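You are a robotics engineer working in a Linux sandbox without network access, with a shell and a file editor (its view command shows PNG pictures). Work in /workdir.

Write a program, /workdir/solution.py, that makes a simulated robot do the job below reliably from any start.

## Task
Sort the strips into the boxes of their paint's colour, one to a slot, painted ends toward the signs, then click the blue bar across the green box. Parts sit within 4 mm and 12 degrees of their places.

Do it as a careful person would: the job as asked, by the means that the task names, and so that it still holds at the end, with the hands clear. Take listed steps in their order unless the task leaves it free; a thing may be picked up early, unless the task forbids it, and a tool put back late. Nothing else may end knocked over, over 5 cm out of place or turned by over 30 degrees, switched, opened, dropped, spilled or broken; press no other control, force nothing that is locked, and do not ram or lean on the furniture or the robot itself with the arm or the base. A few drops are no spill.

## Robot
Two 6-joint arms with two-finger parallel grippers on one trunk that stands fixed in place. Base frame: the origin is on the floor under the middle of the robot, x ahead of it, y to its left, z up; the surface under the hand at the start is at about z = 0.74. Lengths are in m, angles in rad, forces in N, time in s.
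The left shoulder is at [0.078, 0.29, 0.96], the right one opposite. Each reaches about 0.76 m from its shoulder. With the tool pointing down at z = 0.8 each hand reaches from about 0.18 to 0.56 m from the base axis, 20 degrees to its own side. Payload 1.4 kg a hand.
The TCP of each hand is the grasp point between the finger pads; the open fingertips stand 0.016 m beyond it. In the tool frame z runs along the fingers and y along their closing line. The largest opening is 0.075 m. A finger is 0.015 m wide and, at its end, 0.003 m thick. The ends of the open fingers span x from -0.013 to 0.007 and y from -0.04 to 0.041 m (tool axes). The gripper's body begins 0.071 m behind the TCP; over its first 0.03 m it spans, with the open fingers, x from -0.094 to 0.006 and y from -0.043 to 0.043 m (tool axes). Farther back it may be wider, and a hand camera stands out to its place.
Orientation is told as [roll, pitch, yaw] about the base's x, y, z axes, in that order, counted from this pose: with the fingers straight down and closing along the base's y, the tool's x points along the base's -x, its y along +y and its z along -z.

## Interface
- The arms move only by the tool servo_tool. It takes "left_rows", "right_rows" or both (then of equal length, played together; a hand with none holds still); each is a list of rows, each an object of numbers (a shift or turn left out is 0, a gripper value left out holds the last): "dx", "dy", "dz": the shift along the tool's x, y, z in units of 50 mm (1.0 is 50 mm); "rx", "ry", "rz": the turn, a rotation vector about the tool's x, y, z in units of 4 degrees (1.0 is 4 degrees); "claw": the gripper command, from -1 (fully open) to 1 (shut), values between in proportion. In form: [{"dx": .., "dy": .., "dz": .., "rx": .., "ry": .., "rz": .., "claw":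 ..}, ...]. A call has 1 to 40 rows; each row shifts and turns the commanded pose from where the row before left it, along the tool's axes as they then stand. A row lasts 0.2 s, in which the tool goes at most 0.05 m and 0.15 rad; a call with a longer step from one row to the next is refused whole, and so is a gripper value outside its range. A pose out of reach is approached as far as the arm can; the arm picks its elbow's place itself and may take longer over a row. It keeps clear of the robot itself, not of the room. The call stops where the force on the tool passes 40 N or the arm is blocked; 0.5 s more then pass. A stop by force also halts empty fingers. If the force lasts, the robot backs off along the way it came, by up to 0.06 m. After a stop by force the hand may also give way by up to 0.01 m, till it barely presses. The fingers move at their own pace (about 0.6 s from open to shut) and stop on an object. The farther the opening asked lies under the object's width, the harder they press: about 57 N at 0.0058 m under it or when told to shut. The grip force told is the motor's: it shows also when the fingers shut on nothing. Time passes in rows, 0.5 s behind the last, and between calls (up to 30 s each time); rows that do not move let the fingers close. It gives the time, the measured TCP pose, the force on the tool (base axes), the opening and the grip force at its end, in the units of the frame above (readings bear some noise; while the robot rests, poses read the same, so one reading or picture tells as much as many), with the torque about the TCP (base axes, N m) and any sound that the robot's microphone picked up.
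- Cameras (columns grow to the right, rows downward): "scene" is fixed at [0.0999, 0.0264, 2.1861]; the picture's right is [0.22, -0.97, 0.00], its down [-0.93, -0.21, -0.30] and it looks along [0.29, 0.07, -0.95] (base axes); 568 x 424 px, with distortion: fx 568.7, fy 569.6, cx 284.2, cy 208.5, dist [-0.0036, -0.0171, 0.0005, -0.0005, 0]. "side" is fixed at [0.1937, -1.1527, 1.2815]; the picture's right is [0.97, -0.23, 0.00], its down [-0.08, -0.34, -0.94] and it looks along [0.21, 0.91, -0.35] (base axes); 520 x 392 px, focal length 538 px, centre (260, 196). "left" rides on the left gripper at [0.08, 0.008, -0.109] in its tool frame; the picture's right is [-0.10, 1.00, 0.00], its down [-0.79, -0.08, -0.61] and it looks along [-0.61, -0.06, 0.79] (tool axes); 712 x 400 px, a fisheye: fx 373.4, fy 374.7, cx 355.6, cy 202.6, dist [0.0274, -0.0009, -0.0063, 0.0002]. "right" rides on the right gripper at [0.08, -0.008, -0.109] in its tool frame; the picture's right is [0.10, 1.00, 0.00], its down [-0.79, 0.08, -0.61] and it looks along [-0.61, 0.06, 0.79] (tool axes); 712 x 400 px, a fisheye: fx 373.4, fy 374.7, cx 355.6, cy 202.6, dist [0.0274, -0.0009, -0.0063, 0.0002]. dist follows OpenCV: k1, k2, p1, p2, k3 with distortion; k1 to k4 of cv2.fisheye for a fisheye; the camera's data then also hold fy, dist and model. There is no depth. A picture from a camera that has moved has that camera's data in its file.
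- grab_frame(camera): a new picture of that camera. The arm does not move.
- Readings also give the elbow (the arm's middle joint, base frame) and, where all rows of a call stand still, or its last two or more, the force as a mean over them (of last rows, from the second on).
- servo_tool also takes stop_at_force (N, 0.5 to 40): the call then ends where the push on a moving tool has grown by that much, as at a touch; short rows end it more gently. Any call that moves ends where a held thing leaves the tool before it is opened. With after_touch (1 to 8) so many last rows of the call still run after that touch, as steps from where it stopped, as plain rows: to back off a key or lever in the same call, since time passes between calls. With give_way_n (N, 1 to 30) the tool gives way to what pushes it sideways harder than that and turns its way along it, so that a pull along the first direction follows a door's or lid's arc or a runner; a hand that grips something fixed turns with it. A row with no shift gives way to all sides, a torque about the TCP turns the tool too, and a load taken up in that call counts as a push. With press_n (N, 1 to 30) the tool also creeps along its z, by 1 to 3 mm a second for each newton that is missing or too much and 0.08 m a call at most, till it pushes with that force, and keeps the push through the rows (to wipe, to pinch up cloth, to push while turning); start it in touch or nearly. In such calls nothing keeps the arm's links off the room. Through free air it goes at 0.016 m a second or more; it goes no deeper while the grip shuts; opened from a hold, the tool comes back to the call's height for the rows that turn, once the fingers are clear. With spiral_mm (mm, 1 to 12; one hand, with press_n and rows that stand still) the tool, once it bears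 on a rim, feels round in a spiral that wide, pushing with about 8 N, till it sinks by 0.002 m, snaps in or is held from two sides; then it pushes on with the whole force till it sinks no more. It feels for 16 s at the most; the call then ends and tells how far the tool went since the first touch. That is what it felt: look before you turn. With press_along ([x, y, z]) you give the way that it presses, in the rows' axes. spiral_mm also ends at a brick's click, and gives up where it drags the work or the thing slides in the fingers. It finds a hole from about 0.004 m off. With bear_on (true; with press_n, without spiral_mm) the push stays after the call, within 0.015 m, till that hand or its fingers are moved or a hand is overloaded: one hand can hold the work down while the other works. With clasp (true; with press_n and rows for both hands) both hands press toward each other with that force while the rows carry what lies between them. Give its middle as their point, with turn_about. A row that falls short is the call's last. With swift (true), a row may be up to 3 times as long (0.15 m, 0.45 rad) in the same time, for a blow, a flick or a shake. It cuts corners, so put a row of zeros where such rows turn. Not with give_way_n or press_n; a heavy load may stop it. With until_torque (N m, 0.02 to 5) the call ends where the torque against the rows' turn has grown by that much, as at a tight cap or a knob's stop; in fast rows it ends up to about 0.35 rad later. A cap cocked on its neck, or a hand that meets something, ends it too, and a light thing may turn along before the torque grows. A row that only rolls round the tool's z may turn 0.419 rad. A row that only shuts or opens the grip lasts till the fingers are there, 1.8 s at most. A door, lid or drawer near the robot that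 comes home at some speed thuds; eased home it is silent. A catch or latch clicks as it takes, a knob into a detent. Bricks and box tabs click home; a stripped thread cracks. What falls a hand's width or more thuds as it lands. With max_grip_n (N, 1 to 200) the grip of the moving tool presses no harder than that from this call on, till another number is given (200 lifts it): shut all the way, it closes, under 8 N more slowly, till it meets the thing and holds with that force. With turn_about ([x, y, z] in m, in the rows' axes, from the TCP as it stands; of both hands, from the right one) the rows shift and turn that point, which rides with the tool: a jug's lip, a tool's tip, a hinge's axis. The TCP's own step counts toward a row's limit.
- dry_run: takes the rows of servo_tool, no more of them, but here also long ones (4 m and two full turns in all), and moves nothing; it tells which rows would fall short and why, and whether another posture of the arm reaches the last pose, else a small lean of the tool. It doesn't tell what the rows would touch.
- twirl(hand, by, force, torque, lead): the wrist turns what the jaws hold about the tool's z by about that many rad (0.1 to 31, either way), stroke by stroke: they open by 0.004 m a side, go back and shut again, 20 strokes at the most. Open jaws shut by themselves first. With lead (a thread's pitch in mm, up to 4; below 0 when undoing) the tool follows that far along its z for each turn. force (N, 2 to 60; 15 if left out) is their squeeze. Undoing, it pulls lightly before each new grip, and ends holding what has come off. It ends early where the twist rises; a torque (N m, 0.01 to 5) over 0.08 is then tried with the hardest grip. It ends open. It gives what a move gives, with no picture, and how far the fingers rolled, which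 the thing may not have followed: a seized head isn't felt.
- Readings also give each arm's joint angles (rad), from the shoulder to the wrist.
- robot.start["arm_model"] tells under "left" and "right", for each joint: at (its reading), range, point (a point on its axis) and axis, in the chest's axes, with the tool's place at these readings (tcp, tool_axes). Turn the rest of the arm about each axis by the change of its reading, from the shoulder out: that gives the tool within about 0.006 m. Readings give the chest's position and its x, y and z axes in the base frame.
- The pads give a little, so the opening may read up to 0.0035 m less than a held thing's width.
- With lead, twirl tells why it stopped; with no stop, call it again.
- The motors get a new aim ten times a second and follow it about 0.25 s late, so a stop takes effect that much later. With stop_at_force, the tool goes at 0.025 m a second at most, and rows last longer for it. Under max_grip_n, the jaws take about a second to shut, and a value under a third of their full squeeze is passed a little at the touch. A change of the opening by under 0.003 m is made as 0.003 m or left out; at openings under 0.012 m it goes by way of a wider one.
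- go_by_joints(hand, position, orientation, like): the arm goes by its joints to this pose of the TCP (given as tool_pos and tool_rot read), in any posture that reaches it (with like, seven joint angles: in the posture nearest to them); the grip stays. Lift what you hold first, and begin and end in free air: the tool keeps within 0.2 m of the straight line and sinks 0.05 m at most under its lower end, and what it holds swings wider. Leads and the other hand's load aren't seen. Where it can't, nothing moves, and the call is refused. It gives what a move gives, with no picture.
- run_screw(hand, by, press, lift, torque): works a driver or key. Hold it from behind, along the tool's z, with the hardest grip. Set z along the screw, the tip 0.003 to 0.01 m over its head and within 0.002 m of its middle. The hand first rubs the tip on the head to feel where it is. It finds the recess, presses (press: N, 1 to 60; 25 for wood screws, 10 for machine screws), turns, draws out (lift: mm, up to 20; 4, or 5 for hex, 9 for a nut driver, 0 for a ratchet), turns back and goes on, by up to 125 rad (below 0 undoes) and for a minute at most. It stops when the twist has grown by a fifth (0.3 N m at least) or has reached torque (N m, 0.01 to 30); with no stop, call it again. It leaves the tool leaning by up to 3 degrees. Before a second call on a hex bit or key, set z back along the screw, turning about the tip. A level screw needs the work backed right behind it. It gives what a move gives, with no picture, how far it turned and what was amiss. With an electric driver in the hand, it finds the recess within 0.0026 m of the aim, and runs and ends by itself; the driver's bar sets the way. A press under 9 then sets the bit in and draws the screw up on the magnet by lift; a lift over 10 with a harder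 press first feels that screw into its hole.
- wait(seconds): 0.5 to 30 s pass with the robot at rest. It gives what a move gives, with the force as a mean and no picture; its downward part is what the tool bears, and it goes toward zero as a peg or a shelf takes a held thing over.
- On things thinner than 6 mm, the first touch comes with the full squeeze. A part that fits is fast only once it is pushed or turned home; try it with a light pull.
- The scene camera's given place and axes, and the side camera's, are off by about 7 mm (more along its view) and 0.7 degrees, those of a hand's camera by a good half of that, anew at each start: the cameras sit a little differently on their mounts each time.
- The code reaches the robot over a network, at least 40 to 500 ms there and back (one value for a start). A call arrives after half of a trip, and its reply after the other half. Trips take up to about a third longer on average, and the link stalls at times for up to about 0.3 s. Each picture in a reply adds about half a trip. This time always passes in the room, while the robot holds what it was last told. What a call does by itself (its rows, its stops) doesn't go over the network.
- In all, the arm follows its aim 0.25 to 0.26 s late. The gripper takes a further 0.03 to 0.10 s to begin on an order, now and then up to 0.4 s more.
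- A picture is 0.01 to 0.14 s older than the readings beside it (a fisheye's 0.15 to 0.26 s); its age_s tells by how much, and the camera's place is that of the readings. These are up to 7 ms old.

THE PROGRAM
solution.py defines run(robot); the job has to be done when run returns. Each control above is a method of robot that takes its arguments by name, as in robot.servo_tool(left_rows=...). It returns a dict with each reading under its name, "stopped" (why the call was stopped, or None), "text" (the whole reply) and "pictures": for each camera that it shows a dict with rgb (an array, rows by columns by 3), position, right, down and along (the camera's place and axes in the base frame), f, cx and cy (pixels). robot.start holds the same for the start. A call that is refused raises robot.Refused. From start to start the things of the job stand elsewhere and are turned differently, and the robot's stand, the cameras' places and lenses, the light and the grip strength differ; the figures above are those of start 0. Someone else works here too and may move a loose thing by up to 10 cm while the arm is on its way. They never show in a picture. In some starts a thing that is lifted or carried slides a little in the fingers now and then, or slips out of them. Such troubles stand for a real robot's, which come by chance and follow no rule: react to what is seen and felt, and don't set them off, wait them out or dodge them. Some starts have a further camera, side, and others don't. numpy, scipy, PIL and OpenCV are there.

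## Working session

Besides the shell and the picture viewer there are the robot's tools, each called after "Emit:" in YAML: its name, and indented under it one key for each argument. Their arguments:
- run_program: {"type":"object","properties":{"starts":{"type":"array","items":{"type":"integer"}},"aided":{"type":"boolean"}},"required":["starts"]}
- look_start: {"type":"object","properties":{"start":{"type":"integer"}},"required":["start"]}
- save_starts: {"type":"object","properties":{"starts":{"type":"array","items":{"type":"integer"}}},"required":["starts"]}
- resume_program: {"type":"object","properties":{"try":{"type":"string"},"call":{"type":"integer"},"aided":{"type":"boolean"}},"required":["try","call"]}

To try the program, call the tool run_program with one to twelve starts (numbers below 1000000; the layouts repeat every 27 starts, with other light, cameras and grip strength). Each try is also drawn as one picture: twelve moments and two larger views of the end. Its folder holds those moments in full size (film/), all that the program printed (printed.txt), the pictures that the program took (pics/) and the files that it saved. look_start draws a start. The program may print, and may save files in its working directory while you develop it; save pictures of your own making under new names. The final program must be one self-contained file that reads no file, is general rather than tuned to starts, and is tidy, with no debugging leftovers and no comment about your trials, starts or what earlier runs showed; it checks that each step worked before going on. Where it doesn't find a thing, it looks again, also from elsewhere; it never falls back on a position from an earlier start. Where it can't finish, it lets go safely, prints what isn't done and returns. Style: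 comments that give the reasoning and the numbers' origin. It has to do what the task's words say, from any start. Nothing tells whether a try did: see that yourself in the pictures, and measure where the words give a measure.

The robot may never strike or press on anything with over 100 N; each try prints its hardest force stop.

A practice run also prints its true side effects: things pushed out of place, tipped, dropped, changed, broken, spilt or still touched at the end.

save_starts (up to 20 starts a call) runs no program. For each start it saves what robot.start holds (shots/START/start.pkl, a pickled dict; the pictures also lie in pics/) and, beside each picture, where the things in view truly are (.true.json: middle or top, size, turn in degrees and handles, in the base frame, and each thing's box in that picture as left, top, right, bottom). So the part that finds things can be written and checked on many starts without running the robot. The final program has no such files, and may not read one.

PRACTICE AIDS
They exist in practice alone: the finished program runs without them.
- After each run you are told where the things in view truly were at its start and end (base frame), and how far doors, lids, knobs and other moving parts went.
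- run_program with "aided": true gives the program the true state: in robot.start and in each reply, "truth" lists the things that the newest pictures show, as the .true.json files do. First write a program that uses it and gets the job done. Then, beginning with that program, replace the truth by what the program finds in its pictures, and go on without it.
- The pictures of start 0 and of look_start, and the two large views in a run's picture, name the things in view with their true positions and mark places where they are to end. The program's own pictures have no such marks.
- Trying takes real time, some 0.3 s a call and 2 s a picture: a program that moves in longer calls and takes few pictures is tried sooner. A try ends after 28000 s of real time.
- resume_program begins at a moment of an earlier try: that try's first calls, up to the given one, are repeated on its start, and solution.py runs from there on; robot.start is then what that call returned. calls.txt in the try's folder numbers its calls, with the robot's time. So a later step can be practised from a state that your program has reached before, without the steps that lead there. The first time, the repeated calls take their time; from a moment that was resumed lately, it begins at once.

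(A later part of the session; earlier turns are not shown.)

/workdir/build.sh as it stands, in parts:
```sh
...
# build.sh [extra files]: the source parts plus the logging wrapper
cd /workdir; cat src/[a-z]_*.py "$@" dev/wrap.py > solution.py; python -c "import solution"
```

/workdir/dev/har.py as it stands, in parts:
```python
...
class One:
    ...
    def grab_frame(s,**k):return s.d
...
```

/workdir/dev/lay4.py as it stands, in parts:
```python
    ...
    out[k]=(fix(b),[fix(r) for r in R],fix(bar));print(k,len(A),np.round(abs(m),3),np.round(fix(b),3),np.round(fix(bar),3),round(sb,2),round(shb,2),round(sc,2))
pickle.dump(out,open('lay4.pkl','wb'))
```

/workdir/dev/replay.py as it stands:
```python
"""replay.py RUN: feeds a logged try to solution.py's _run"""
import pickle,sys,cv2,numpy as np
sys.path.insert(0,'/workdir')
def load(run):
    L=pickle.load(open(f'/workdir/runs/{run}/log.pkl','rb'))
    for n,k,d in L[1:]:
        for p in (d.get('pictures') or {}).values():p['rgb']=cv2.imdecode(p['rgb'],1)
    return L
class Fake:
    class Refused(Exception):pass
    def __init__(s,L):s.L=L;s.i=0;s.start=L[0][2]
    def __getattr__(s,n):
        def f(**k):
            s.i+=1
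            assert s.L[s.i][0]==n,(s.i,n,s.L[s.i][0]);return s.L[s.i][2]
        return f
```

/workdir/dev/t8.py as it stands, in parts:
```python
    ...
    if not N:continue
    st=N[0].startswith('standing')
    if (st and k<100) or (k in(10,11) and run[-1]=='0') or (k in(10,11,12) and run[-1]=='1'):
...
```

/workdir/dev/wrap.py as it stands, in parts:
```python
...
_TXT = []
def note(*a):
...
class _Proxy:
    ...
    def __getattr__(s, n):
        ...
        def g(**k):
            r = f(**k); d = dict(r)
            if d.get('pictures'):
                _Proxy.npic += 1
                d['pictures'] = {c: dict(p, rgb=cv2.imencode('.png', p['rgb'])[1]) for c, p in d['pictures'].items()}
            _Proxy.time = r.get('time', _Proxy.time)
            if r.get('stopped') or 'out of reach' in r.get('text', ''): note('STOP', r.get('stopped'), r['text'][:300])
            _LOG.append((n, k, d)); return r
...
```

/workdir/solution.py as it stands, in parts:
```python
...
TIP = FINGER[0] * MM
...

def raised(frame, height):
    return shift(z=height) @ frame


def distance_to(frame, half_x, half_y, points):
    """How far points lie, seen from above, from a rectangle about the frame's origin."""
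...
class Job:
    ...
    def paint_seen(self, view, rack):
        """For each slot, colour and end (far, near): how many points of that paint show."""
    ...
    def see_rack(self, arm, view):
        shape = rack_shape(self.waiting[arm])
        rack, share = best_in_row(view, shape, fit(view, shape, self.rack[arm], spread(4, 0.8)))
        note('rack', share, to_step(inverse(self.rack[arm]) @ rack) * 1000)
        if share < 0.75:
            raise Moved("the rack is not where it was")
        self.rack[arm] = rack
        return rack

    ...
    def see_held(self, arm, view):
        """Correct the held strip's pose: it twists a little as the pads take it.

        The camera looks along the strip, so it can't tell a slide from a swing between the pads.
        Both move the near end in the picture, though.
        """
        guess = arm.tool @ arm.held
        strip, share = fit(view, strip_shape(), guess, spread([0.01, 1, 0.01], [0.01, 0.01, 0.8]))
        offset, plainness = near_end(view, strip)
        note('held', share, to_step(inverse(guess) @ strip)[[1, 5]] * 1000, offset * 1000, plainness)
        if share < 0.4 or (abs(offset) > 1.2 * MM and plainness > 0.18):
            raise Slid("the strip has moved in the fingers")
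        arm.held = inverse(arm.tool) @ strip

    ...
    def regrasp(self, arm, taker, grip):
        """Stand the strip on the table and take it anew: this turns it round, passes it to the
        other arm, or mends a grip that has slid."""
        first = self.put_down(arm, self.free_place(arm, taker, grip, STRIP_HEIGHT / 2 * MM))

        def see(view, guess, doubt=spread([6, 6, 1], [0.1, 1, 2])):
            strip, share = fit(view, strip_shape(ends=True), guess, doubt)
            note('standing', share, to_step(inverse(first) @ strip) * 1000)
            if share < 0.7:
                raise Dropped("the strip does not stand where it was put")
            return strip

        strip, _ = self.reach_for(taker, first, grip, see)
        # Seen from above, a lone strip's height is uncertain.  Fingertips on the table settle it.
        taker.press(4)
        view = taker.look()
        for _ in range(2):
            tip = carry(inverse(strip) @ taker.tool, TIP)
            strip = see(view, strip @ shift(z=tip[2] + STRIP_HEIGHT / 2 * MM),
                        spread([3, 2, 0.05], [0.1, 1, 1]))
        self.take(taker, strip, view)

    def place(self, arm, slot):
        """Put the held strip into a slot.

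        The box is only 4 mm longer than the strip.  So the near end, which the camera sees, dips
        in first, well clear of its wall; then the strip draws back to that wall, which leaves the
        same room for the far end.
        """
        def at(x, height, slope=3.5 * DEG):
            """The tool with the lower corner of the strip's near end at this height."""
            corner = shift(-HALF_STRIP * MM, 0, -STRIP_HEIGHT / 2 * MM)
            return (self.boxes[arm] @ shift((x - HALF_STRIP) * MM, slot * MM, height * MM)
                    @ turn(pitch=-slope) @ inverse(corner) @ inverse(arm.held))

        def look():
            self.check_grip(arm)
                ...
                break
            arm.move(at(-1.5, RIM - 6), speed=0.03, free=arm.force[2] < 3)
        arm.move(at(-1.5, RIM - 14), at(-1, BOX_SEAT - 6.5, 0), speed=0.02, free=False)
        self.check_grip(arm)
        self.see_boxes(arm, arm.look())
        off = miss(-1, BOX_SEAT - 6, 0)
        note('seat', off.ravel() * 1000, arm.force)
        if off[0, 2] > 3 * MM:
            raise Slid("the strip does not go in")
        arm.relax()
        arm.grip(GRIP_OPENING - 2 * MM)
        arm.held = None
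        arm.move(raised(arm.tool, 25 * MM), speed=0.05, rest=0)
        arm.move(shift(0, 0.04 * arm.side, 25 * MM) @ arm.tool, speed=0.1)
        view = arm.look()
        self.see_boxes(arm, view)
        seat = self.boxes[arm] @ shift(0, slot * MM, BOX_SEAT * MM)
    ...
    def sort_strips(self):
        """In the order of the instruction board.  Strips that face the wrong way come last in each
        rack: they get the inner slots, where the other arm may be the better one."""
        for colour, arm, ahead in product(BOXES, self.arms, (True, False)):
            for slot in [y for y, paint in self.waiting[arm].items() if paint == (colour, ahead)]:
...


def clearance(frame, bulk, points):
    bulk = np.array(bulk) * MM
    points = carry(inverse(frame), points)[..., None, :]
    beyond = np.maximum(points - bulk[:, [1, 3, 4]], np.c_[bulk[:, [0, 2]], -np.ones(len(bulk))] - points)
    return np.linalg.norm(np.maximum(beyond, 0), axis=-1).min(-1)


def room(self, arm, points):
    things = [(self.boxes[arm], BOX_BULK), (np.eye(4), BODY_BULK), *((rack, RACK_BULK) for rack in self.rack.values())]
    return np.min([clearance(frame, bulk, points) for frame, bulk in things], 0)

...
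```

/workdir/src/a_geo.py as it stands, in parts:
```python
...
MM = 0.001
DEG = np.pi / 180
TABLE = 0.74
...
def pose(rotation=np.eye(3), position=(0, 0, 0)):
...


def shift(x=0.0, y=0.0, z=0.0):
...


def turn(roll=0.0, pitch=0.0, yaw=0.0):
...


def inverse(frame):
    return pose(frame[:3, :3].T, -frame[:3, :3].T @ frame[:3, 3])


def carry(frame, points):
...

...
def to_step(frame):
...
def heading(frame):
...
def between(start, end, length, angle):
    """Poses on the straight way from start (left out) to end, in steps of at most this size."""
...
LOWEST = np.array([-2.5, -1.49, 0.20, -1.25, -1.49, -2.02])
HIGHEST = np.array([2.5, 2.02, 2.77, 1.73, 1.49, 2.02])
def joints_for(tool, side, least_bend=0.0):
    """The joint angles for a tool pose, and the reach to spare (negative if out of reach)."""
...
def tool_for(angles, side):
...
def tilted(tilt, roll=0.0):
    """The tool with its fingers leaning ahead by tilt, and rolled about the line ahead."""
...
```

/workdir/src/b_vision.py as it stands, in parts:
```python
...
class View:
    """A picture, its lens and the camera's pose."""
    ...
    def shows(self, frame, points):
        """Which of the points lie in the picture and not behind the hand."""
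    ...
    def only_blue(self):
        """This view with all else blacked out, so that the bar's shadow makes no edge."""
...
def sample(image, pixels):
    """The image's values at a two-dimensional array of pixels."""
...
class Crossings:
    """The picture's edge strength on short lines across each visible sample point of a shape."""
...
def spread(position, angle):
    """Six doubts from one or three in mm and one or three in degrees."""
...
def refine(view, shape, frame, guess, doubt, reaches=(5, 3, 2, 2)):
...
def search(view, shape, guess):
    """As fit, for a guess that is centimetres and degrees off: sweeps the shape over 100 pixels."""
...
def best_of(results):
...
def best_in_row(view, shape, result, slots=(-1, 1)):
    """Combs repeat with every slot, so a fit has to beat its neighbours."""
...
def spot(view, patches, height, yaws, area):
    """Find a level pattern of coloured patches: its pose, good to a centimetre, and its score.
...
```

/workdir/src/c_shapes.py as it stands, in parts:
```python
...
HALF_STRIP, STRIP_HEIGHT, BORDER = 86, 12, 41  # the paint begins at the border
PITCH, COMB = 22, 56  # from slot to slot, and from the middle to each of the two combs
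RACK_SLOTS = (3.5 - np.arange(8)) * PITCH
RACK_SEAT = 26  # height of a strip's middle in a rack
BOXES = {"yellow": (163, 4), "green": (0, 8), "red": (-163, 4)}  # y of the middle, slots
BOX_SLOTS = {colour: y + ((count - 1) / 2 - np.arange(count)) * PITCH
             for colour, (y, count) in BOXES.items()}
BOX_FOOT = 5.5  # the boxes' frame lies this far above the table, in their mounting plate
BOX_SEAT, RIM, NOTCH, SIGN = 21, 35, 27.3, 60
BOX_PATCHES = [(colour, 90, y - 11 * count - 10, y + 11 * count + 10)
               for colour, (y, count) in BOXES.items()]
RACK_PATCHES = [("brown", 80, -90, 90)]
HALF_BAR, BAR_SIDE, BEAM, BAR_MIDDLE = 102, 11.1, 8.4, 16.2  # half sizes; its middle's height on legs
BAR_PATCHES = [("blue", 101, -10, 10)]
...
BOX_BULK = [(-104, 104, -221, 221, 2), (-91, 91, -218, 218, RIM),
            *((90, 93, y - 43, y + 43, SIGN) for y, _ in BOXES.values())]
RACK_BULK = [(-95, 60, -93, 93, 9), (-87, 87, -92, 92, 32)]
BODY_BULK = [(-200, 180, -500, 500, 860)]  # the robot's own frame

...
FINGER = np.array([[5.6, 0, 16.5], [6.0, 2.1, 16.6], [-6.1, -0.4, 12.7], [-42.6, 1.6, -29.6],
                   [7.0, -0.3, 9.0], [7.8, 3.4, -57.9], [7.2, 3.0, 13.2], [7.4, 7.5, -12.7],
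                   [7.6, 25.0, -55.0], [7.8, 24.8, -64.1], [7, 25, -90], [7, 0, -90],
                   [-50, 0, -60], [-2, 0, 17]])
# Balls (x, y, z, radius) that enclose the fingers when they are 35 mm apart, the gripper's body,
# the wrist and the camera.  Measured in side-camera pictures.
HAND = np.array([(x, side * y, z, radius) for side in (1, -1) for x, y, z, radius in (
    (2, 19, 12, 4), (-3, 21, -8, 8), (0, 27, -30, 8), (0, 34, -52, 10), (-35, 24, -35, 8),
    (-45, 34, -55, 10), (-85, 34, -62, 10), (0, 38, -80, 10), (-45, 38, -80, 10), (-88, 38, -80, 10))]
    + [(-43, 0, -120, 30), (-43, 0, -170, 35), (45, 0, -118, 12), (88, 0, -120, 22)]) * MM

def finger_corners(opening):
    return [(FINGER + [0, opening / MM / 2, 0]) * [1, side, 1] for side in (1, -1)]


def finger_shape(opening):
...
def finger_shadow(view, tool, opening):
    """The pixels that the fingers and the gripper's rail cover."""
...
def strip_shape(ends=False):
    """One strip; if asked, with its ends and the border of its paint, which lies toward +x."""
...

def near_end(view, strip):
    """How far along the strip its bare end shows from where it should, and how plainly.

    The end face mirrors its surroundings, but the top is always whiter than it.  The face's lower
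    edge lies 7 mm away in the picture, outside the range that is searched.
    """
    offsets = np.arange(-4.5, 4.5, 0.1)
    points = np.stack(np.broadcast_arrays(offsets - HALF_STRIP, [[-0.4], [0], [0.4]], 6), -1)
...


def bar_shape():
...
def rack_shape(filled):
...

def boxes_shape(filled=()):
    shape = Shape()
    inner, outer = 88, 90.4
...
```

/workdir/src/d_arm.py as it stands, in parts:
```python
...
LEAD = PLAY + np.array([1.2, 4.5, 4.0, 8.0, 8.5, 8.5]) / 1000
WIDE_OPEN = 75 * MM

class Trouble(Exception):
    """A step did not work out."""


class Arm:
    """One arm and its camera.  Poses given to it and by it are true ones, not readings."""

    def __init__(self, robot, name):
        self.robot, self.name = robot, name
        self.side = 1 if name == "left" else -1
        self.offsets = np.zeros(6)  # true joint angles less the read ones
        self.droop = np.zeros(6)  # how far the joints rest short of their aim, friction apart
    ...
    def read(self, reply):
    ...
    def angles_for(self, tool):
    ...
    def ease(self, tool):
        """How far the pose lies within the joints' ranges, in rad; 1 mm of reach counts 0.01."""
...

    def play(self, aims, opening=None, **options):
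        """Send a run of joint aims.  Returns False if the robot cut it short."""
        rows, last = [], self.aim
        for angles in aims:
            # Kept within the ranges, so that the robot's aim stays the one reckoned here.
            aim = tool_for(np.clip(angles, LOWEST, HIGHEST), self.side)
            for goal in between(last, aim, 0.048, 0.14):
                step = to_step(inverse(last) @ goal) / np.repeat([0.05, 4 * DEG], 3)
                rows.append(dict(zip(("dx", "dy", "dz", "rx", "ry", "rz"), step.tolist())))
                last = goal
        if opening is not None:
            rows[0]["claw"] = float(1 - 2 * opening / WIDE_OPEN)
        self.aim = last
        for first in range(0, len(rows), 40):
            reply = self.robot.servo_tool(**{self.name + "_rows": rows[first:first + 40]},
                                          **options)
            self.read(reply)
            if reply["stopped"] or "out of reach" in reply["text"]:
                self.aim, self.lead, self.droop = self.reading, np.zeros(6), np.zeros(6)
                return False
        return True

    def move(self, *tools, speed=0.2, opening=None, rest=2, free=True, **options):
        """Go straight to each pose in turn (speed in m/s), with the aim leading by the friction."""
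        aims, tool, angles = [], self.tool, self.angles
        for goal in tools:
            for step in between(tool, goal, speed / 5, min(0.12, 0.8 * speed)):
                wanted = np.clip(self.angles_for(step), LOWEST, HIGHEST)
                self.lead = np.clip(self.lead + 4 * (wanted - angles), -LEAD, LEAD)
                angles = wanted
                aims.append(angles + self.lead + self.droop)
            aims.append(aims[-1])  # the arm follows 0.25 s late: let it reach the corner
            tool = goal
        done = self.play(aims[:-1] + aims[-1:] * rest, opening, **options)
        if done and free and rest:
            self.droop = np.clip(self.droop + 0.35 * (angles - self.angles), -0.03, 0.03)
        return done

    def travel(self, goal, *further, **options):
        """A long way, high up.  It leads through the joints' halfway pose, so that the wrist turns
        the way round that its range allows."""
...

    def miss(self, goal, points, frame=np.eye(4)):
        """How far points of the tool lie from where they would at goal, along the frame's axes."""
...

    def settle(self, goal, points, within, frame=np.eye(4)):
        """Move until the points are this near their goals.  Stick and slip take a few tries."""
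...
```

```bash
cd /workdir; python - <<'E'
p='src/c_shapes.py';s=open(p).read()
s=s.replace("BODY_BULK = [(-200, 180, -500, 500, 860)]  # the robot's own frame","BODY_BULK = [(-200, 175, -500, 500, 860)]  # the robot's own frame, as dry_run tells it")
s=s.replace('''def near_end(view, strip):''','''def near_end(view, strip, within=4.5):''').replace("np.arange(-4.5, 4.5, 0.1)","np.arange(-within, within, 0.1)")
s=s.replace('''    The end face mirrors its surroundings, but the top is always whiter than it.  The face's lower
    edge lies 7 mm away in the picture, outside the range that is searched.''','''    The end face mirrors its surroundings, but the top is always whiter than it.  The face's lower
    edge lies 7 mm away in the picture; only on the dark table may the search reach that far.''')
s=s.replace('''

def finger_corners(opening):''','''

def clearance(frame, bulk, points):
    """How far each point lies from a thing's blocks."""
    bulk, points = np.array(bulk) * MM, carry(inverse(frame), points)[..., None, :]
    low, high = np.c_[bulk[:, [0, 2]], -np.ones(len(bulk))], bulk[:, [1, 3, 4]]
    return np.linalg.norm(points - np.clip(points, low, high), axis=-1).min(-1)


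def finger_corners(opening):''')
open(p,'w').write(s)

p='src/d_arm.py';s=open(p).read()
s=s.replace('''class Trouble(Exception):
    """A step did not work out."""
''','''class Trouble(Exception):
    """A step did not work out."""


class Moved(Trouble):
    """A thing is not where it was last seen."""


class Dropped(Trouble):
    """The hand has lost what it held."""
''')
a=s.index('    def play(');b=s.index('    def miss(')
s=s[:a]+'''    def play(self, aims, opening=None, **options):
        """Send a run of joint aims, and check that the robot went through with them."""
        rows, last = [], self.aim
        for angles in aims:
            # Kept within the ranges, so that the robot's aim stays the one reckoned here.
            aim = tool_for(np.clip(angles, LOWEST, HIGHEST), self.side)
            for goal in between(last, aim, 0.048, 0.14):
                step = to_step(inverse(last) @ goal) / np.repeat([0.05, 4 * DEG], 3)
                rows.append(dict(zip(("dx", "dy", "dz", "rx", "ry", "rz"), step.tolist())))
                last = goal
        if opening is not None:
            rows[0]["claw"] = float(1 - 2 * opening / WIDE_OPEN)
        self.aim = last
        for first in range(0, len(rows), 40):
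            reply = self.robot.servo_tool(**{self.name + "_rows": rows[first:first + 40]},
                                          **options)
            self.read(reply)
            stopped = reply["stopped"] or "out of reach" in reply["text"]
            if stopped:
                self.aim, self.lead, self.droop = self.reading, np.zeros(6), np.zeros(6)
            # Shut on a strip the fingers read 1 mm, on nothing 0.
            if self.held is not None and self.opening < 0.5 * MM:
                self.held = None
                raise Dropped(f"the {self.name} hand is empty")
            if stopped:
                raise Trouble(f"the {self.name} arm was stopped")

    def move(self, *tools, speed=0.2, opening=None, rest=2, free=True):
        """Go straight to each pose in turn (speed in m/s), with the aim leading by the friction."""
        aims, tool, angles = [], self.tool, self.angles
        for goal in tools:
            for step in between(tool, goal, speed / 5, min(0.12, 0.8 * speed)):
                wanted = np.clip(self.angles_for(step), LOWEST, HIGHEST)
                self.lead = np.clip(self.lead + 4 * (wanted - angles), -LEAD, LEAD)
                angles = wanted
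                aims.append(angles + self.lead + self.droop)
            aims.append(aims[-1])  # the arm follows 0.25 s late: let it reach the corner
            tool = goal
        self.play(aims[:-1] + aims[-1:] * rest, opening)
        if free and rest:
            self.droop = np.clip(self.droop + 0.35 * (angles - self.angles), -0.03, 0.03)

    def travel(self, goal, *further, **options):
        """A long way, high up.  It leads through the joints' halfway pose, so that the wrist turns
        the way round that its range allows."""
        halfway = tool_for((self.angles + self.angles_for(goal)) / 2 + self.offsets, self.side)
        halfway[2, 3] = max(self.tool[2, 3], goal[2, 3])
        self.move(halfway, goal, *further, **options)

    def press(self, force, depth=14 * MM, way=(0, 0, -1)):
        """Push the aim on in small steps until the hand is borne with this force, or a click
        sounds.  Says whether one of them came."""
        step = shift(*np.multiply(way, 1.5 * MM))
        goal = self.tool
        aim = tool_for(self.angles + self.offsets + self.droop, self.side)
        for _ in range(int(depth / (1.5 * MM))):
            goal = step @ goal
            wanted = self.angles_for(goal)
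            self.lead = np.clip(self.lead + 4 * (wanted - self.angles_for(inverse(step) @ goal)), -LEAD, LEAD)
            self.play([wanted + self.lead + self.droop] * 2)
            note('press', (goal[2, 3] - self.tool[2, 3]) * 1000, self.tool[:3, 3] * 1000, self.force)
            if self.force[2] > force or "click" in self.reply["text"]:
                return True
        return False

    def relax(self):
        """Stop pushing: aim at where the arm is."""
        self.lead = np.zeros(6)
        self.play([self.angles + self.droop] * 2)

    def grip(self, opening, **options):
        rows = 4 if abs(opening - self.opening) > 20 * MM else 2
        self.play([joints_for(self.aim, self.side)[0]] * rows, opening, **options)

    def rise(self, height, speed=0.2):
        """Go straight up until the fingertips are at this height."""
        self.move(raised(self.tool, max(0, height - carry(self.tool, TIP)[2])), speed=speed, rest=0)

'''+s[b:]
s=s.replace("        aim = tool_for(self.angles + self.offsets + self.droop, self.side)\n","")
open(p,'w').write(s)

p='src/a_geo.py';s=open(p).read()
s=s.replace('''def inverse(frame):''','''def raised(frame, height):
    return shift(z=height) @ frame


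def inverse(frame):''')
open(p,'w').write(s)
p='src/c_shapes.py';s=open(p).read()
s=s.replace('''# Balls (x''','''TIP = FINGER[0] * MM  # the lowest corner of a finger that leans ahead
# Balls (x''')
open(p,'w').write(s)
p='dev/wrap.py';s=open(p).read()
s=s.replace("note('STOP', r.get('stopped'), r['text'][:300])","note('STOP', r.get('stopped'), [l for l in r['text'].split('\\n') if 'reach' in l])\n            for key in r:\n                if 'sound' in key or 'hear' in key: note('SOUND', key, r[key])\n            if n == 'servo_tool':\n                extra = [l for l in r['text'].split('\\n') if not l.startswith(('left_', 'right_', 'time', 'chest'))]\n                if extra: note('TEXT', str(extra)[:300])")
open(p,'w').write(s)
E
python - <<'E'
import sys;sys.path+=['/workdir/dev']
from replay import *
L=load('010_start5');print(L[30][2]['text'])
E
cat > src/e_job.py <<'E'


# ---------------------------------------------------------------------------------- the table

CARRY = TABLE + 80 * MM  # fingertips at this height clear the signs by 10 mm with what they hold
LEAST_TILT = 20 * DEG  # from here on the camera sees both combs
MOST_TILT = 39 * DEG  # the camera then hangs 20 mm above the fingertips
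HALF_TURN = turn(yaw=np.pi)
COMBS = np.array([[-COMB, 0, 0], [COMB, 0, 0]]) * MM


def hold(back, depth, tilt, roll=0.0):
    """The tool in a long thing's frame: the fingertips are so far before and below its middle."""
    return turn(roll) @ shift(-back, 0, -depth) @ tilted(tilt) @ shift(*-TIP)


def withdrawn(thing, grip, by):
    """The tool drawn back from its grip, across the thing and along the fingers' faces."""
    way = np.cross([1, 0, 0], grip[:3, 1])
    return thing @ shift(*by * way * np.sign(way[2])) @ grip


class Table:
    """What stands where, and the moves that strips and bar have in common."""

    def __init__(self, robot):
        self.robot = robot
        self.arms = [Arm(robot, "left"), Arm(robot, "right")]
        self.working = None
        self.sightings = []  # (arm, joint angles, pose seen from the tool, whether of the boxes)
        self.boxes = {}  # the boxes' pose as each arm last saw it
        self.rack = {}  # the pose of each arm's rack
        self.waiting = {}  # for each arm: y of a rack slot -> (colour, painted end points ahead)
        self.placed = {}  # y of a box slot -> colour

    def park(self, arm):
        arm.rise(CARRY)
        arm.travel(shift(0.25, 0.46 * arm.side, 0.98) @ tilted(0), opening=WIDE_OPEN, rest=1)

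    def use(self, arm):
        """One arm works at a time, the other waits at its side."""
        if self.working not in (None, arm):
            self.park(self.working)
        self.working = arm

    # ------------------------------------------------------------------------------ finding

    def overviews(self, arm):
        """Pictures of the table: from the scene camera, then from the hand held high."""
        self.use(None)
        yield View(self.robot.grab_frame(camera="scene")["pictures"]["scene"])
        self.use(arm)
        for x, y, yaw in ((0.38, 0.25, 0.2), (0.38, 0.15, -0.4), (0.46, 0.3, 0.0)):
            arm.travel(shift(x, y * arm.side, 1.02) @ turn(yaw=yaw * arm.side) @ tilted(0.45))
            yield arm.look()

    def look_from(self, arm, frame, back, aside, height, yaw=0.0):
        """Look at a thing from this place in its frame, or the nearest one in reach."""
        self.use(arm)
        for nearer, tilt in product(np.arange(0, 0.4, 0.01), (20, 25, 30, 35)):
            tool = (frame @ shift(0, aside, height) @ turn(yaw=yaw) @ shift(-back - nearer)
                    @ tilted(tilt * DEG))
            if arm.ease(tool) > 0.12:
                arm.move(tool, opening=WIDE_OPEN)
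                return arm.look()
        raise Trouble("a thing lies out of sight")

    def survey(self):
        for arm in self.arms:
            self.park(arm)
        for arm in self.arms[::-1]:
            self.find_boxes(arm)
            self.find_rack(arm)
        colours = [colour for rack in self.waiting.values() for colour, _ in rack.values()]
        if any(colours.count(colour) > count for colour, (_, count) in BOXES.items()):
            raise Trouble("there are more strips of one colour than slots")

    def find_boxes(self, arm):
        for overview in self.overviews(arm):
            boxes, score = spot(overview, BOX_PATCHES, 25, np.arange(-12, 13, 3) * DEG, (0.2, 0.9, -0.5, 0.5))
            boxes = self.boxes[arm] = raised(boxes, BOX_FOOT * MM)
            note('boxes', boxes[:2, 3] * 1000, score)
            if score < 0.15:
                continue
            # The dark fingers show best against the boxes.
            view = self.look_from(arm, boxes, 0.07, 0.02 * arm.side, 0.11, -0.5 * arm.side)
            if not arm.find_mount(view):
                continue
            first, first_share = search(view, boxes_shape(), boxes)
            sighting = (arm, arm.angles, inverse(arm.tool) @ first, True)
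            second, share = search(self.look_from(arm, boxes, 0.06, 0.15 * arm.side, 0.09), boxes_shape(), first)
            note('boxes seen', first_share, share)
            if min(first_share, share) > 0.7:
                self.sightings += [sighting, (arm, arm.angles, inverse(arm.tool) @ second, True)]
                return self.calibrate()
        raise Trouble("the boxes are not found")

    def find_rack(self, arm):
        """Find the rack on the arm's side and, the first time, read its strips' paint."""
        shape = rack_shape(self.waiting.get(arm, RACK_SLOTS))
        area = (0.2, 0.8, *sorted([self.boxes[arm][1, 3] + 0.1 * arm.side, 0.8 * arm.side]))
        for overview in self.overviews(arm):
            rack, score = spot(overview, RACK_PATCHES, 15, np.arange(-45, 45, 3) * DEG, area)
            rack = rack @ shift(15 * MM)  # the brown base reaches farther back than ahead
            note('rack', rack[:2, 3] * 1000, heading(rack) / DEG, score)
            if score < 0.1:
                continue
            sightings, paint = [], 0
            for aside, height in ((0, 0.14), (-0.022, 0.10), (0.022, 0.10), (0, 0.10)):
                view = self.look_from(arm, rack, 0.05, aside, height)
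                rack, share = search(view, shape, rack)
                note('rack seen', share)
                # A fit that is one slot off finds up to 0.85 of the edges.
                if share > 0.88:
                    sightings.append((arm, arm.angles, inverse(arm.tool) @ rack, False))
                    paint = paint + paint_seen(view, rack)
            if len(sightings) < 2:
                continue
            if arm not in self.waiting:
                second, first = np.sort(paint.reshape(8, 6))[:, -2:].T
                note(first, second)
                if (first < 3 * second + 4).any():
                    continue
                self.waiting[arm] = {y: paint_named(votes) for y, votes in zip(RACK_SLOTS, paint)}
                note(''.join(c[0].upper() if a else c[0] for c, a in self.waiting[arm].values()))
            self.sightings += sightings
            return self.calibrate()
        raise Trouble(f"the {arm.name} rack is not found")

    def calibrate(self):
        """Find the joint offsets with which the boxes keep one place and all things lie level."""
        boxes = next(iter(self.boxes.values()))
        boxes = shift(*boxes[:2, 3], TABLE + BOX_FOOT * MM) @ turn(yaw=heading(boxes))

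        def misses(values):
            fixed = boxes @ shift(*values[12:14]) @ turn(yaw=values[14])
            parts = [values[:12] / 0.04, values[12:] / 0.02]
            for arm, angles, relative, is_boxes in self.sightings:
                offsets = values[:12].reshape(2, 6)[self.arms.index(arm)]
                seen = tool_for(angles + offsets, arm.side) @ relative
                if is_boxes:
                    parts.append(to_step(inverse(fixed) @ seen) / spread(1.5, 0.25))
                else:
                    parts.append([(seen[2, 3] - TABLE) / MM, *seen[:2, 2] / (0.25 * DEG)])
            return np.concatenate(parts)

        result = least_squares(misses, np.zeros(15), loss="soft_l1")
        note('joints', result.x * 1000, np.sqrt(np.mean(result.fun ** 2)))
        for arm, offsets in zip(self.arms, result.x[:12].reshape(2, 6)):
            arm.offsets = offsets
        for arm, angles, relative, is_boxes in self.sightings:
            seen = tool_for(angles + arm.offsets, arm.side) @ relative
            (self.boxes if is_boxes else self.rack)[arm] = seen

    def see_boxes(self, arm, view):
        """A right fit finds 0.8 of the edges or more, a wrong one under 0.45."""
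        for doubt in (spread(4, 0.8), spread(8, 1.5)):
            boxes, share = fit(view, boxes_shape(self.placed), self.boxes[arm], doubt)
            note('boxes', share, to_step(inverse(self.boxes[arm]) @ boxes) * 1000)
            if share > 0.6:
                self.boxes[arm] = boxes
                return boxes
        raise Trouble("the boxes are not seen")

    # ------------------------------------------------------------------------------ handling

    def room(self, arm, points):
        """How far each point lies from the boxes, the racks and the robot's body."""
        things = [(self.boxes[arm], BOX_BULK), (np.eye(4), BODY_BULK),
                  *((rack, RACK_BULK) for rack in self.rack.values())]
        return np.min([clearance(frame, bulk, points) for frame, bulk in things], 0)

    def hand_room(self, arm, tool):
        """The hand's clearance; of the table, only the camera has to keep clear."""
        balls = carry(tool, HAND[:, :3])
        return min(*(self.room(arm, balls) - HAND[:, 3]), balls[-1, 2] - HAND[-1, 3] - TABLE)

    def reach_for(self, arm, thing, grip, see, opening, hover):
        """Bring the open fingers round a thing, after lining them up just above it.

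        see(view, guess) finds the thing's pose.  Returns that pose and the last view.
        """
        self.use(arm)
        above = withdrawn(thing, grip, hover + 20 * MM)
        arm.travel(raised(above, max(0, CARRY - carry(above, TIP)[2])), above, opening=opening, rest=0)
        for height, slack in ((hover, [8, 2.5, 8]), (0, [3, 1.3, 2])):
            for _ in range(4):
                goal = withdrawn(thing, grip, height)
                if arm.ease(goal) < -0.045:
                    raise Moved("a thing lies out of reach")
                arm.move(goal, speed=0.05)
                view = arm.look()
                thing = see(view, thing)
                along = thing @ turn(roll=np.arcsin(grip[2, 1]))
                miss = abs(arm.miss(withdrawn(thing, grip, height), [TIP, TIP - [0.04, 0, 0]], along))
                note('at', height * 1000, miss.ravel() * 1000)
                if (miss < np.multiply(slack, MM)).all():
                    break
            else:
                if miss[:, 1].max() > 4 * MM:
                    raise Trouble("the fingers do not line up")
        return thing, view

    def free_place(self, arm, taker, grip, height):
        """A pose on the bare table before the boxes where arm can put down what it holds, and
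        taker can take it with this grip."""
        line = np.linspace([-0.1, 0, 0], [0.1, 0, 0], 9)
        boxes, best = self.boxes[arm], (None, 0)
        for x, y, yaw in product(np.arange(-0.26, -0.13, 0.02), np.arange(-0.3, 0.31, 0.03),
                                 np.arange(0, 360, 15) * DEG):
            place = shift(boxes[0, 3] + x, boxes[1, 3] + y, TABLE + height) @ turn(yaw=yaw)
            points = carry(place, line)
            # The table reaches 0.33 m before the boxes' middle.  1 mm of room counts as 0.012 rad.
            room = min(*self.room(arm, points), *(points[:, 0] - boxes[0, 3] + 0.34))
            merit = 12 * (room - 0.025)
            for mover, tool in ((arm, place @ inverse(arm.held)), (taker, place @ grip)):
                if merit > best[1]:
                    merit = min(merit, mover.ease(tool), mover.ease(raised(tool, 0.08)),
                                20 * (self.hand_room(arm, tool) - 0.008))
            if merit > best[1]:
                best = (place, merit)
        if best[0] is None:
            raise Trouble("there is no free place on the table")
        note('free place', best[0][:2, 3] * 1000, heading(best[0]) / DEG, best[1])
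        return best[0]

    def put_down(self, arm, place):
        """Set what the arm holds on the table, and say where it stands."""
        tool, width = place @ inverse(arm.held), arm.opening
        arm.travel(raised(tool, 90 * MM), raised(tool, 25 * MM), rest=0)
        arm.move(raised(tool, 4 * MM), speed=0.05, rest=1)
        if not arm.press(10, 24 * MM):  # this also swings a slanting thing flat
            raise Trouble("the table is not felt")
        arm.relax()
        stands, grip = arm.tool @ arm.held, inverse(arm.held)
        note('stands', to_step(inverse(place) @ stands) * 1000, arm.force)
        arm.held = None
        # Fingers that are 2 mm away on each side keep a wobbling strip from tipping over.
        arm.grip(width + 5 * MM)
        arm.grip(max(24 * MM, width + 10 * MM))
        arm.move(withdrawn(stands, grip, 25 * MM), speed=0.05, rest=0)
        arm.rise(CARRY)
        return shift(*stands[:2, 3], place[2, 3]) @ turn(yaw=heading(stands))
E
cat > src/f_strips.py <<'E'


# ---------------------------------------------------------------------------------- the strips

GRIP_OPENING = 14 * MM  # in a comb the neighbours stand 21 mm away, and a finger is 7 mm thick


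def strip_grip(tilt):
    """The fingertips reach to 1 mm above the strip's lower edge, between its middle and the near
    comb: from there the camera has the near end in view."""
    return hold(32 * MM, 5 * MM, tilt)


class Strips:
    def __init__(self, table):
        self.table = table

    def sort(self):
        """In the order of the instruction board.  Strips that face the wrong way come last in each
        rack: they get the inner slots, where the other arm may be the better one."""
        waiting = self.table.waiting
        for colour, arm, ahead in product(BOXES, self.table.arms, (True, False)):
            for slot in [y for y, paint in waiting[arm].items() if paint == (colour, ahead)]:
                self.sort_one(arm, slot)

    def sort_one(self, arm, rack_slot):
        table = self.table
        colour, ahead = table.waiting[arm][rack_slot]
        slot = max((y for y in BOX_SLOTS[colour] if y not in table.placed), key=lambda y: y * arm.side)
        tilts = {other: least_tilt(other, table.boxes[other] @ shift(0, slot * MM, (RIM + 12) * MM))
                 for other in table.arms}
        # Passing a strip over is worth 14 degrees of tilt, unless it has to be put down anyway.
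        placer = min(tilts, key=lambda other: tilts[other] + (other is not arm) * (14 if ahead else 1) * DEG)
        if tilts[placer] > MOST_TILT:
            raise Trouble(f"a {colour} slot is out of reach")
        note('=====', arm.name, colour, ahead, slot, placer.name, tilts[placer] / DEG)
        ready = ahead and placer is arm
        self.pick(arm, rack_slot, tilts[placer] if ready else LEAST_TILT)
        for _ in range(5):
            try:
                if not ready:
                    self.regrasp(arm, placer, strip_grip(tilts[placer]))
                self.place(placer, slot)
                table.placed[slot] = colour
                return
            except Trouble as trouble:
                note('TROUBLE', repr(trouble))
                arm, ready = table.working, False
                if arm.held is None:
                    raise
                arm.rise(CARRY, speed=0.08)
        raise Trouble(f"a {colour} strip does not go into its slot")

    def pick(self, arm, slot, tilt):
        """Take a strip out of the arm's rack."""
        table = self.table
        paint = table.waiting[arm][slot]
        in_rack = shift(0, slot * MM, RACK_SEAT * MM)
        facing = np.eye(4) if paint[1] else HALF_TURN

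        def see(view, _):
            shape = rack_shape(table.waiting[arm])
            rack, share = best_in_row(view, shape, fit(view, shape, table.rack[arm], spread(4, 0.8)))
            note('rack', share, to_step(inverse(table.rack[arm]) @ rack) * 1000)
            moved = np.linalg.norm((rack - table.rack[arm])[:3, 3]) > 8 * MM
            if share < (0.88 if moved else 0.6):
                raise Moved("the rack is not where it was")
            table.rack[arm] = rack
            return rack @ in_rack

        for _ in range(4):
            strip = table.rack[arm] @ in_rack
            grip = strip_grip(min(max(tilt, least_tilt(arm, strip)), MOST_TILT))
            try:
                strip, view = table.reach_for(arm, strip, grip, see, GRIP_OPENING, 20 * MM)
                self.take(arm, strip @ facing, view)
                break
            except Trouble as trouble:
                note('TROUBLE', repr(trouble))
                arm.grip(GRIP_OPENING)
                table.find_rack(arm)
        else:
            raise Trouble(f"a {paint[0]} strip cannot be taken from its rack")
        del table.waiting[arm][slot]

    def take(self, arm, strip, view):
        """Shut the fingers on the strip that this view shows between them."""
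        offset, plainness = near_end(view, strip)
        note('end', offset * 1000, plainness)
        if plainness > 0.18 and (inverse(strip) @ arm.tool)[0, 3] < 0:
            strip = strip @ shift(offset)
        arm.held = inverse(arm.tool) @ strip
        arm.grip(0)

    def lift(self, arm):
        arm.move(raised(arm.tool, 15 * MM), speed=0.05, rest=0)
        arm.rise(CARRY)

    def regrasp(self, arm, taker, grip):
        """Stand the strip on the table and take it anew: this turns it round, passes it to the
        other arm, or mends a grip that has slid."""
        table, shape = self.table, strip_shape(ends=True)
        self.lift(arm)
        first = table.put_down(arm, table.free_place(arm, taker, grip, STRIP_HEIGHT / 2 * MM))

        def see(view, guess):
            strip, share = best_of(fit(view, shape, guess @ shift(y=aside * MM), spread([7, 4, 1], [0.1, 1, 2]))
                                   for aside in (0, -9, 9))
            note('standing', share, to_step(inverse(first) @ strip) * 1000)
            if share < 0.7:
                raise Moved("the strip does not stand where it was put")
            return strip

        strip, _ = table.reach_for(taker, first, raised(grip, 4 * MM), see, 30 * MM, 18 * MM)
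        # Seen from above, a lone strip's height is uncertain.  Fingertips on the table settle it,
        # and its near end then tells where it stands lengthwise.
        if not taker.press(4):
            raise Trouble("the table is not felt")
        view = taker.look()
        for _ in range(3):
            strip = strip @ shift(z=carry(inverse(strip) @ taker.tool, TIP)[2] + STRIP_HEIGHT / 2 * MM)
            strip = strip @ shift(near_end(view, strip, 14)[0])
            strip, share = refine(view, shape, strip, strip, spread([1, 2, 0.05], [0.1, 1, 1]))
            note('touched', share, to_step(inverse(first) @ strip) * 1000)
        self.take(taker, strip, view)

    def see_held(self, arm, view):
        """Correct the held strip's pose: it twists a little as the pads take it.

        The camera looks along the strip, so it can't tell a slide from a swing between the pads.
        Both move the near end in the picture, though.
        """
        guess = arm.tool @ arm.held
        strip, share = fit(view, strip_shape(), guess, spread([0.01, 1, 0.01], [0.01, 0.01, 0.8]))
        offset, plainness = near_end(view, strip)
        note('held', share, to_step(inverse(guess) @ strip)[[1, 5]] * 1000, offset * 1000, plainness)
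        if share < 0.4 or (abs(offset) > 1.3 * MM and plainness > 0.18):
            raise Trouble("the strip has moved in the fingers")
        arm.held = inverse(arm.tool) @ strip

    def place(self, arm, slot):
        """Put the held strip into a slot.

        The box is only 4 mm longer than the strip.  So the near end, which the camera sees, dips
        in first, well clear of its wall; then the strip draws back to that wall, which leaves the
        same room for the far end.
        """
        table = self.table

        def at(x, height, slope=3.5 * DEG):
            """The tool with the lower corner of the strip's near end at this height."""
            corner = shift(-HALF_STRIP * MM, 0, -STRIP_HEIGHT / 2 * MM)
            return (table.boxes[arm] @ shift((x - HALF_STRIP) * MM, slot * MM, height * MM)
                    @ turn(pitch=-slope) @ inverse(corner) @ inverse(arm.held))

        def look():
            view = arm.look()
            table.see_boxes(arm, view)
            self.see_held(arm, view)

        def miss(*where):
            return arm.miss(at(*where), carry(arm.held, COMBS), table.boxes[arm])

        self.lift(arm)
        arm.travel(at(-25, 72), rest=0)
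        arm.move(at(-4, RIM + 10), speed=0.07)
        for _ in range(3):
            look()
            arm.move(at(2.3, RIM + 4), speed=0.04)
            arm.settle(at(2.3, RIM + 4), carry(arm.held, COMBS), np.array([1.2, 2, 2]) * MM)
            arm.move(at(2.3, RIM - 4), at(-1.5, RIM - 6), speed=0.025, free=False)
            for _ in range(6):
                look()
                off = miss(-1.5, RIM - 6)
                note('steer', off.ravel() * 1000, arm.force)
                if (abs(off[:, 1]) < 1 * MM).all() and off[0, 0] < 1.2 * MM:
                    break
                arm.move(at(-1.5, RIM - 6), speed=0.03, free=arm.force[2] < 3)
            arm.move(at(-1.5, RIM - 14), at(-1, BOX_SEAT - 6.5, 0), speed=0.02, free=False)
            table.see_boxes(arm, arm.look())
            off = miss(-1, BOX_SEAT - 6, 0)
            note('seat', off.ravel() * 1000, arm.force)
            if off[0, 2] < 3 * MM:
                return self.release(arm, slot)
            arm.move(raised(arm.tool, 10 * MM), at(0, RIM + 8), speed=0.04)
        raise Trouble("the strip does not go in")

    def release(self, arm, slot):
        """Let go and look from aside; a strip that is not down in both combs is taken again."""
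        arm.relax()
        tool, held, arm.held = arm.tool, arm.held, None
        arm.grip(GRIP_OPENING - 2 * MM)
        arm.move(raised(tool, 25 * MM), speed=0.05, rest=0)
        arm.move(shift(0, 0.04 * arm.side, 50 * MM) @ tool, speed=0.1)
        view = arm.look()
        seat = self.table.see_boxes(arm, view) @ shift(0, slot * MM, BOX_SEAT * MM)
        share = Crossings(view, strip_shape(), seat, 3).share(1.5)
        note('seated', share)
        if share < 0.75:
            arm.move(raised(tool, 30 * MM), tool, speed=0.04, free=False)
            arm.held = held
            arm.grip(0)
            raise Trouble("the strip is not seated")


def least_tilt(arm, strip):
    """Leaning the fingers ahead lengthens the arm's reach."""
    for tilt in np.arange(LEAST_TILT, MOST_TILT, 2 * DEG):
        if arm.ease(strip @ strip_grip(tilt)) > 0:
            return tilt
    return np.inf
E
cat > src/g_bar.py <<'E'


# ---------------------------------------------------------------------------------- the bar

BAR_OPENING = 35 * MM  # 4 mm to each side of the beam's diagonal
BAR_ENDS = np.array([[-HALF_BAR, 0, 0], [HALF_BAR, 0, 0]]) * MM


def deepest(roll, opening):
    """How far past the bar's middle the fingertips get until the lower one meets the table."""
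    return (BAR_MIDDLE * MM - (opening / 2 + 2.5 * MM) * abs(np.sin(roll))) / np.cos(roll)


class Bar:
    def __init__(self, table):
        self.table = table
        self.pose = None

    def see(self, view, guess, doubt=spread([8, 6, 2], [0.5, 1, 2.5])):
        bar, share = fit(view.only_blue(), bar_shape(), guess, doubt)
        note('bar', share, to_step(inverse(guess) @ bar) * 1000, bar[:3, 3] * 1000)
        return bar, share

    def find(self):
        table = self.table
        arm = table.arms[0]
        for overview in table.overviews(arm):
            bar, score = spot(overview, BAR_PATCHES, 20, np.arange(0, 180, 2) * DEG, (0.2, 0.9, -0.6, 0.8))
            boxes, boxes_score = spot(overview, BOX_PATCHES, 25, [heading(table.boxes[arm])], (0.2, 0.9, -0.5, 0.5))
            note('spot', bar[:3, 3] * 1000, heading(bar) / DEG, score, boxes_score)
            # The boxes in the same picture show how far that camera is off.
            off = np.clip((table.boxes[arm] - boxes)[:2, 3], -0.03, 0.03)
            if score > 0.1:
                yield shift(*off, BAR_MIDDLE * MM) @ bar

    def plan_fetch(self, bar):
        """The arm and grip with the least roll that reach the bar and keep clear of the signs."""
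        table, best = self.table, (None, -np.inf)
        for arm, facing, back, tilt, roll in product(
                table.arms, (np.eye(4), HALF_TURN), (30, 45, 60, 70, 80, 90), (4, 12, 20, 27, 33, 38),
                range(-50, 51, 2)):
            merit = -abs(roll) - back / 15 - abs(tilt - 20) / 5
            if merit <= best[1]:
                continue
            grip = hold(back * MM, deepest(roll * DEG, BAR_OPENING), tilt * DEG, roll * DEG)
            tool = bar @ facing @ grip
            if arm.ease(tool) > 0:
                room = min(table.hand_room(arm, withdrawn(bar @ facing, grip, by)) for by in (0, 0.03))
                merit -= 2 * max(0, 14 - room / MM)
                if merit > best[1]:
                    best = ((arm, bar @ facing, back * MM, tilt * DEG, roll * DEG), merit, (arm.name, back, tilt, roll, round(room * 1000)))
        note('plan', best[1:])
        if best[0] is None:
            raise Trouble("the bar lies out of reach")
        return best[0]

    def take(self, arm, bar, back, tilt, roll, lift=0.0):
        """Take the bar from the table.  A rolled hand holds the beam by two opposite edges."""
        def see(view, guess):
            self.pose, share = self.see(view, guess)
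            if share < 0.6:
                raise Moved("the bar is not where it was")
            return self.pose

        grip = hold(back, min(deepest(roll, BAR_OPENING) - 4 * MM, 6 * MM), tilt, roll)
        bar, _ = self.table.reach_for(arm, bar, grip, see, BAR_OPENING, 26 * MM)
        if abs(roll) > 20 * DEG:
            arm.grip(30 * MM)
            way = (bar @ grip - withdrawn(bar, grip, 1))[:3, 3]
            arm.press(5, 16 * MM, way)
            self.see(arm.look(), bar)
        # If the upper finger misses its edge, the lower one only nudges the bar by 4 mm.
        arm.grip(18.5 * MM)
        arm.grip(18.5 * MM)
        note('shut', arm.opening * 1000, arm.reply[arm.name + '_grasp_force'])
        if arm.opening < 20 * MM:
            raise Moved("the fingers have missed the bar")
        arm.held = inverse(arm.tool) @ bar
        arm.grip(0)
        arm.move(raised(arm.tool, 15 * MM), speed=0.05, rest=0)
        arm.rise(CARRY + 20 * MM, speed=0.1)

    def see_held(self, arm, view, doubt):
        """The beam may have turned flat against the pads."""
        guess = arm.tool @ arm.held
        flat = guess @ turn(roll=np.arcsin(arm.held[1, 2]) * -np.sign(arm.held[1, 1]))
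        bar, share = best_of(self.see(view, start, doubt) for start in (guess, flat))
        if share < 0.6:
            raise Trouble("the bar has moved in the fingers")
        arm.held = inverse(arm.tool) @ bar

    def seat(self, arm):
        return (self.table.boxes[arm] @ shift(z=(NOTCH + BEAM) * MM) @ turn(yaw=-arm.side * np.pi / 2))

    def plan_place(self):
        """The arm, grip and roll with which the bar reaches its notches most nearly level."""
        options = []
        for arm, back, tilt, roll in product(self.table.arms, (40, 55, 70), (22, 30, 36), range(-24, 25, 2)):
            tool = self.seat(arm) @ turn(roll * DEG) @ hold(back * MM, 5 * MM, tilt * DEG)
            if min(arm.ease(tool), arm.ease(raised(tool, 0.02))) > 0.01:
                options.append((abs(roll) + back / 15 + tilt / 8 - arm.side, arm, back, tilt, roll))
        if not options:
            raise Trouble("the notches are out of reach")
        _, arm, back, tilt, roll = min(options, key=lambda option: option[0])
        note('place plan', arm.name, back, tilt, roll)
        return arm, back * MM, tilt * DEG, roll * DEG

    def place(self, arm, roll):
        table = self.table

        def at(x, height, slope=2.5 * DEG):
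            """The tool with the bar's near end this far along and above its seat."""
            end = shift(-HALF_BAR * MM)
            return (self.seat(arm) @ shift(x * MM, 0, height * MM) @ end @ turn(roll, -slope) @ inverse(end)
                    @ inverse(arm.held))

        def look():
            view = arm.look()
            blue = cv2.dilate(view.only_blue().image.max(2), np.ones((5, 5))) > 10
            self.see_held(arm, view, spread([2, 1, 1], [2, 1, 1]))
            view.blind |= blue
            table.see_boxes(arm, view)

        def steer(x, height, slack):
            for _ in range(6):
                look()
                off = arm.miss(at(x, height), carry(arm.held, BAR_ENDS), self.seat(arm))
                note('steer', x, height, off.ravel() * 1000, arm.force)
                if (abs(off) < np.multiply(slack, MM)).all():
                    break
                arm.move(at(x, height), speed=0.03, free=arm.force[2] < 3)

        arm.travel(at(0, 55), rest=0)
        arm.move(at(0, 24), speed=0.06)
        look()
        arm.move(at(-3, 13), speed=0.04)
        steer(-3, 13, [1.5, 0.9, 2.5])
        arm.move(at(-3, 4), at(1.5, 4), speed=0.02, free=False)
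        steer(1.5, 4, [3, 0.8, 3])
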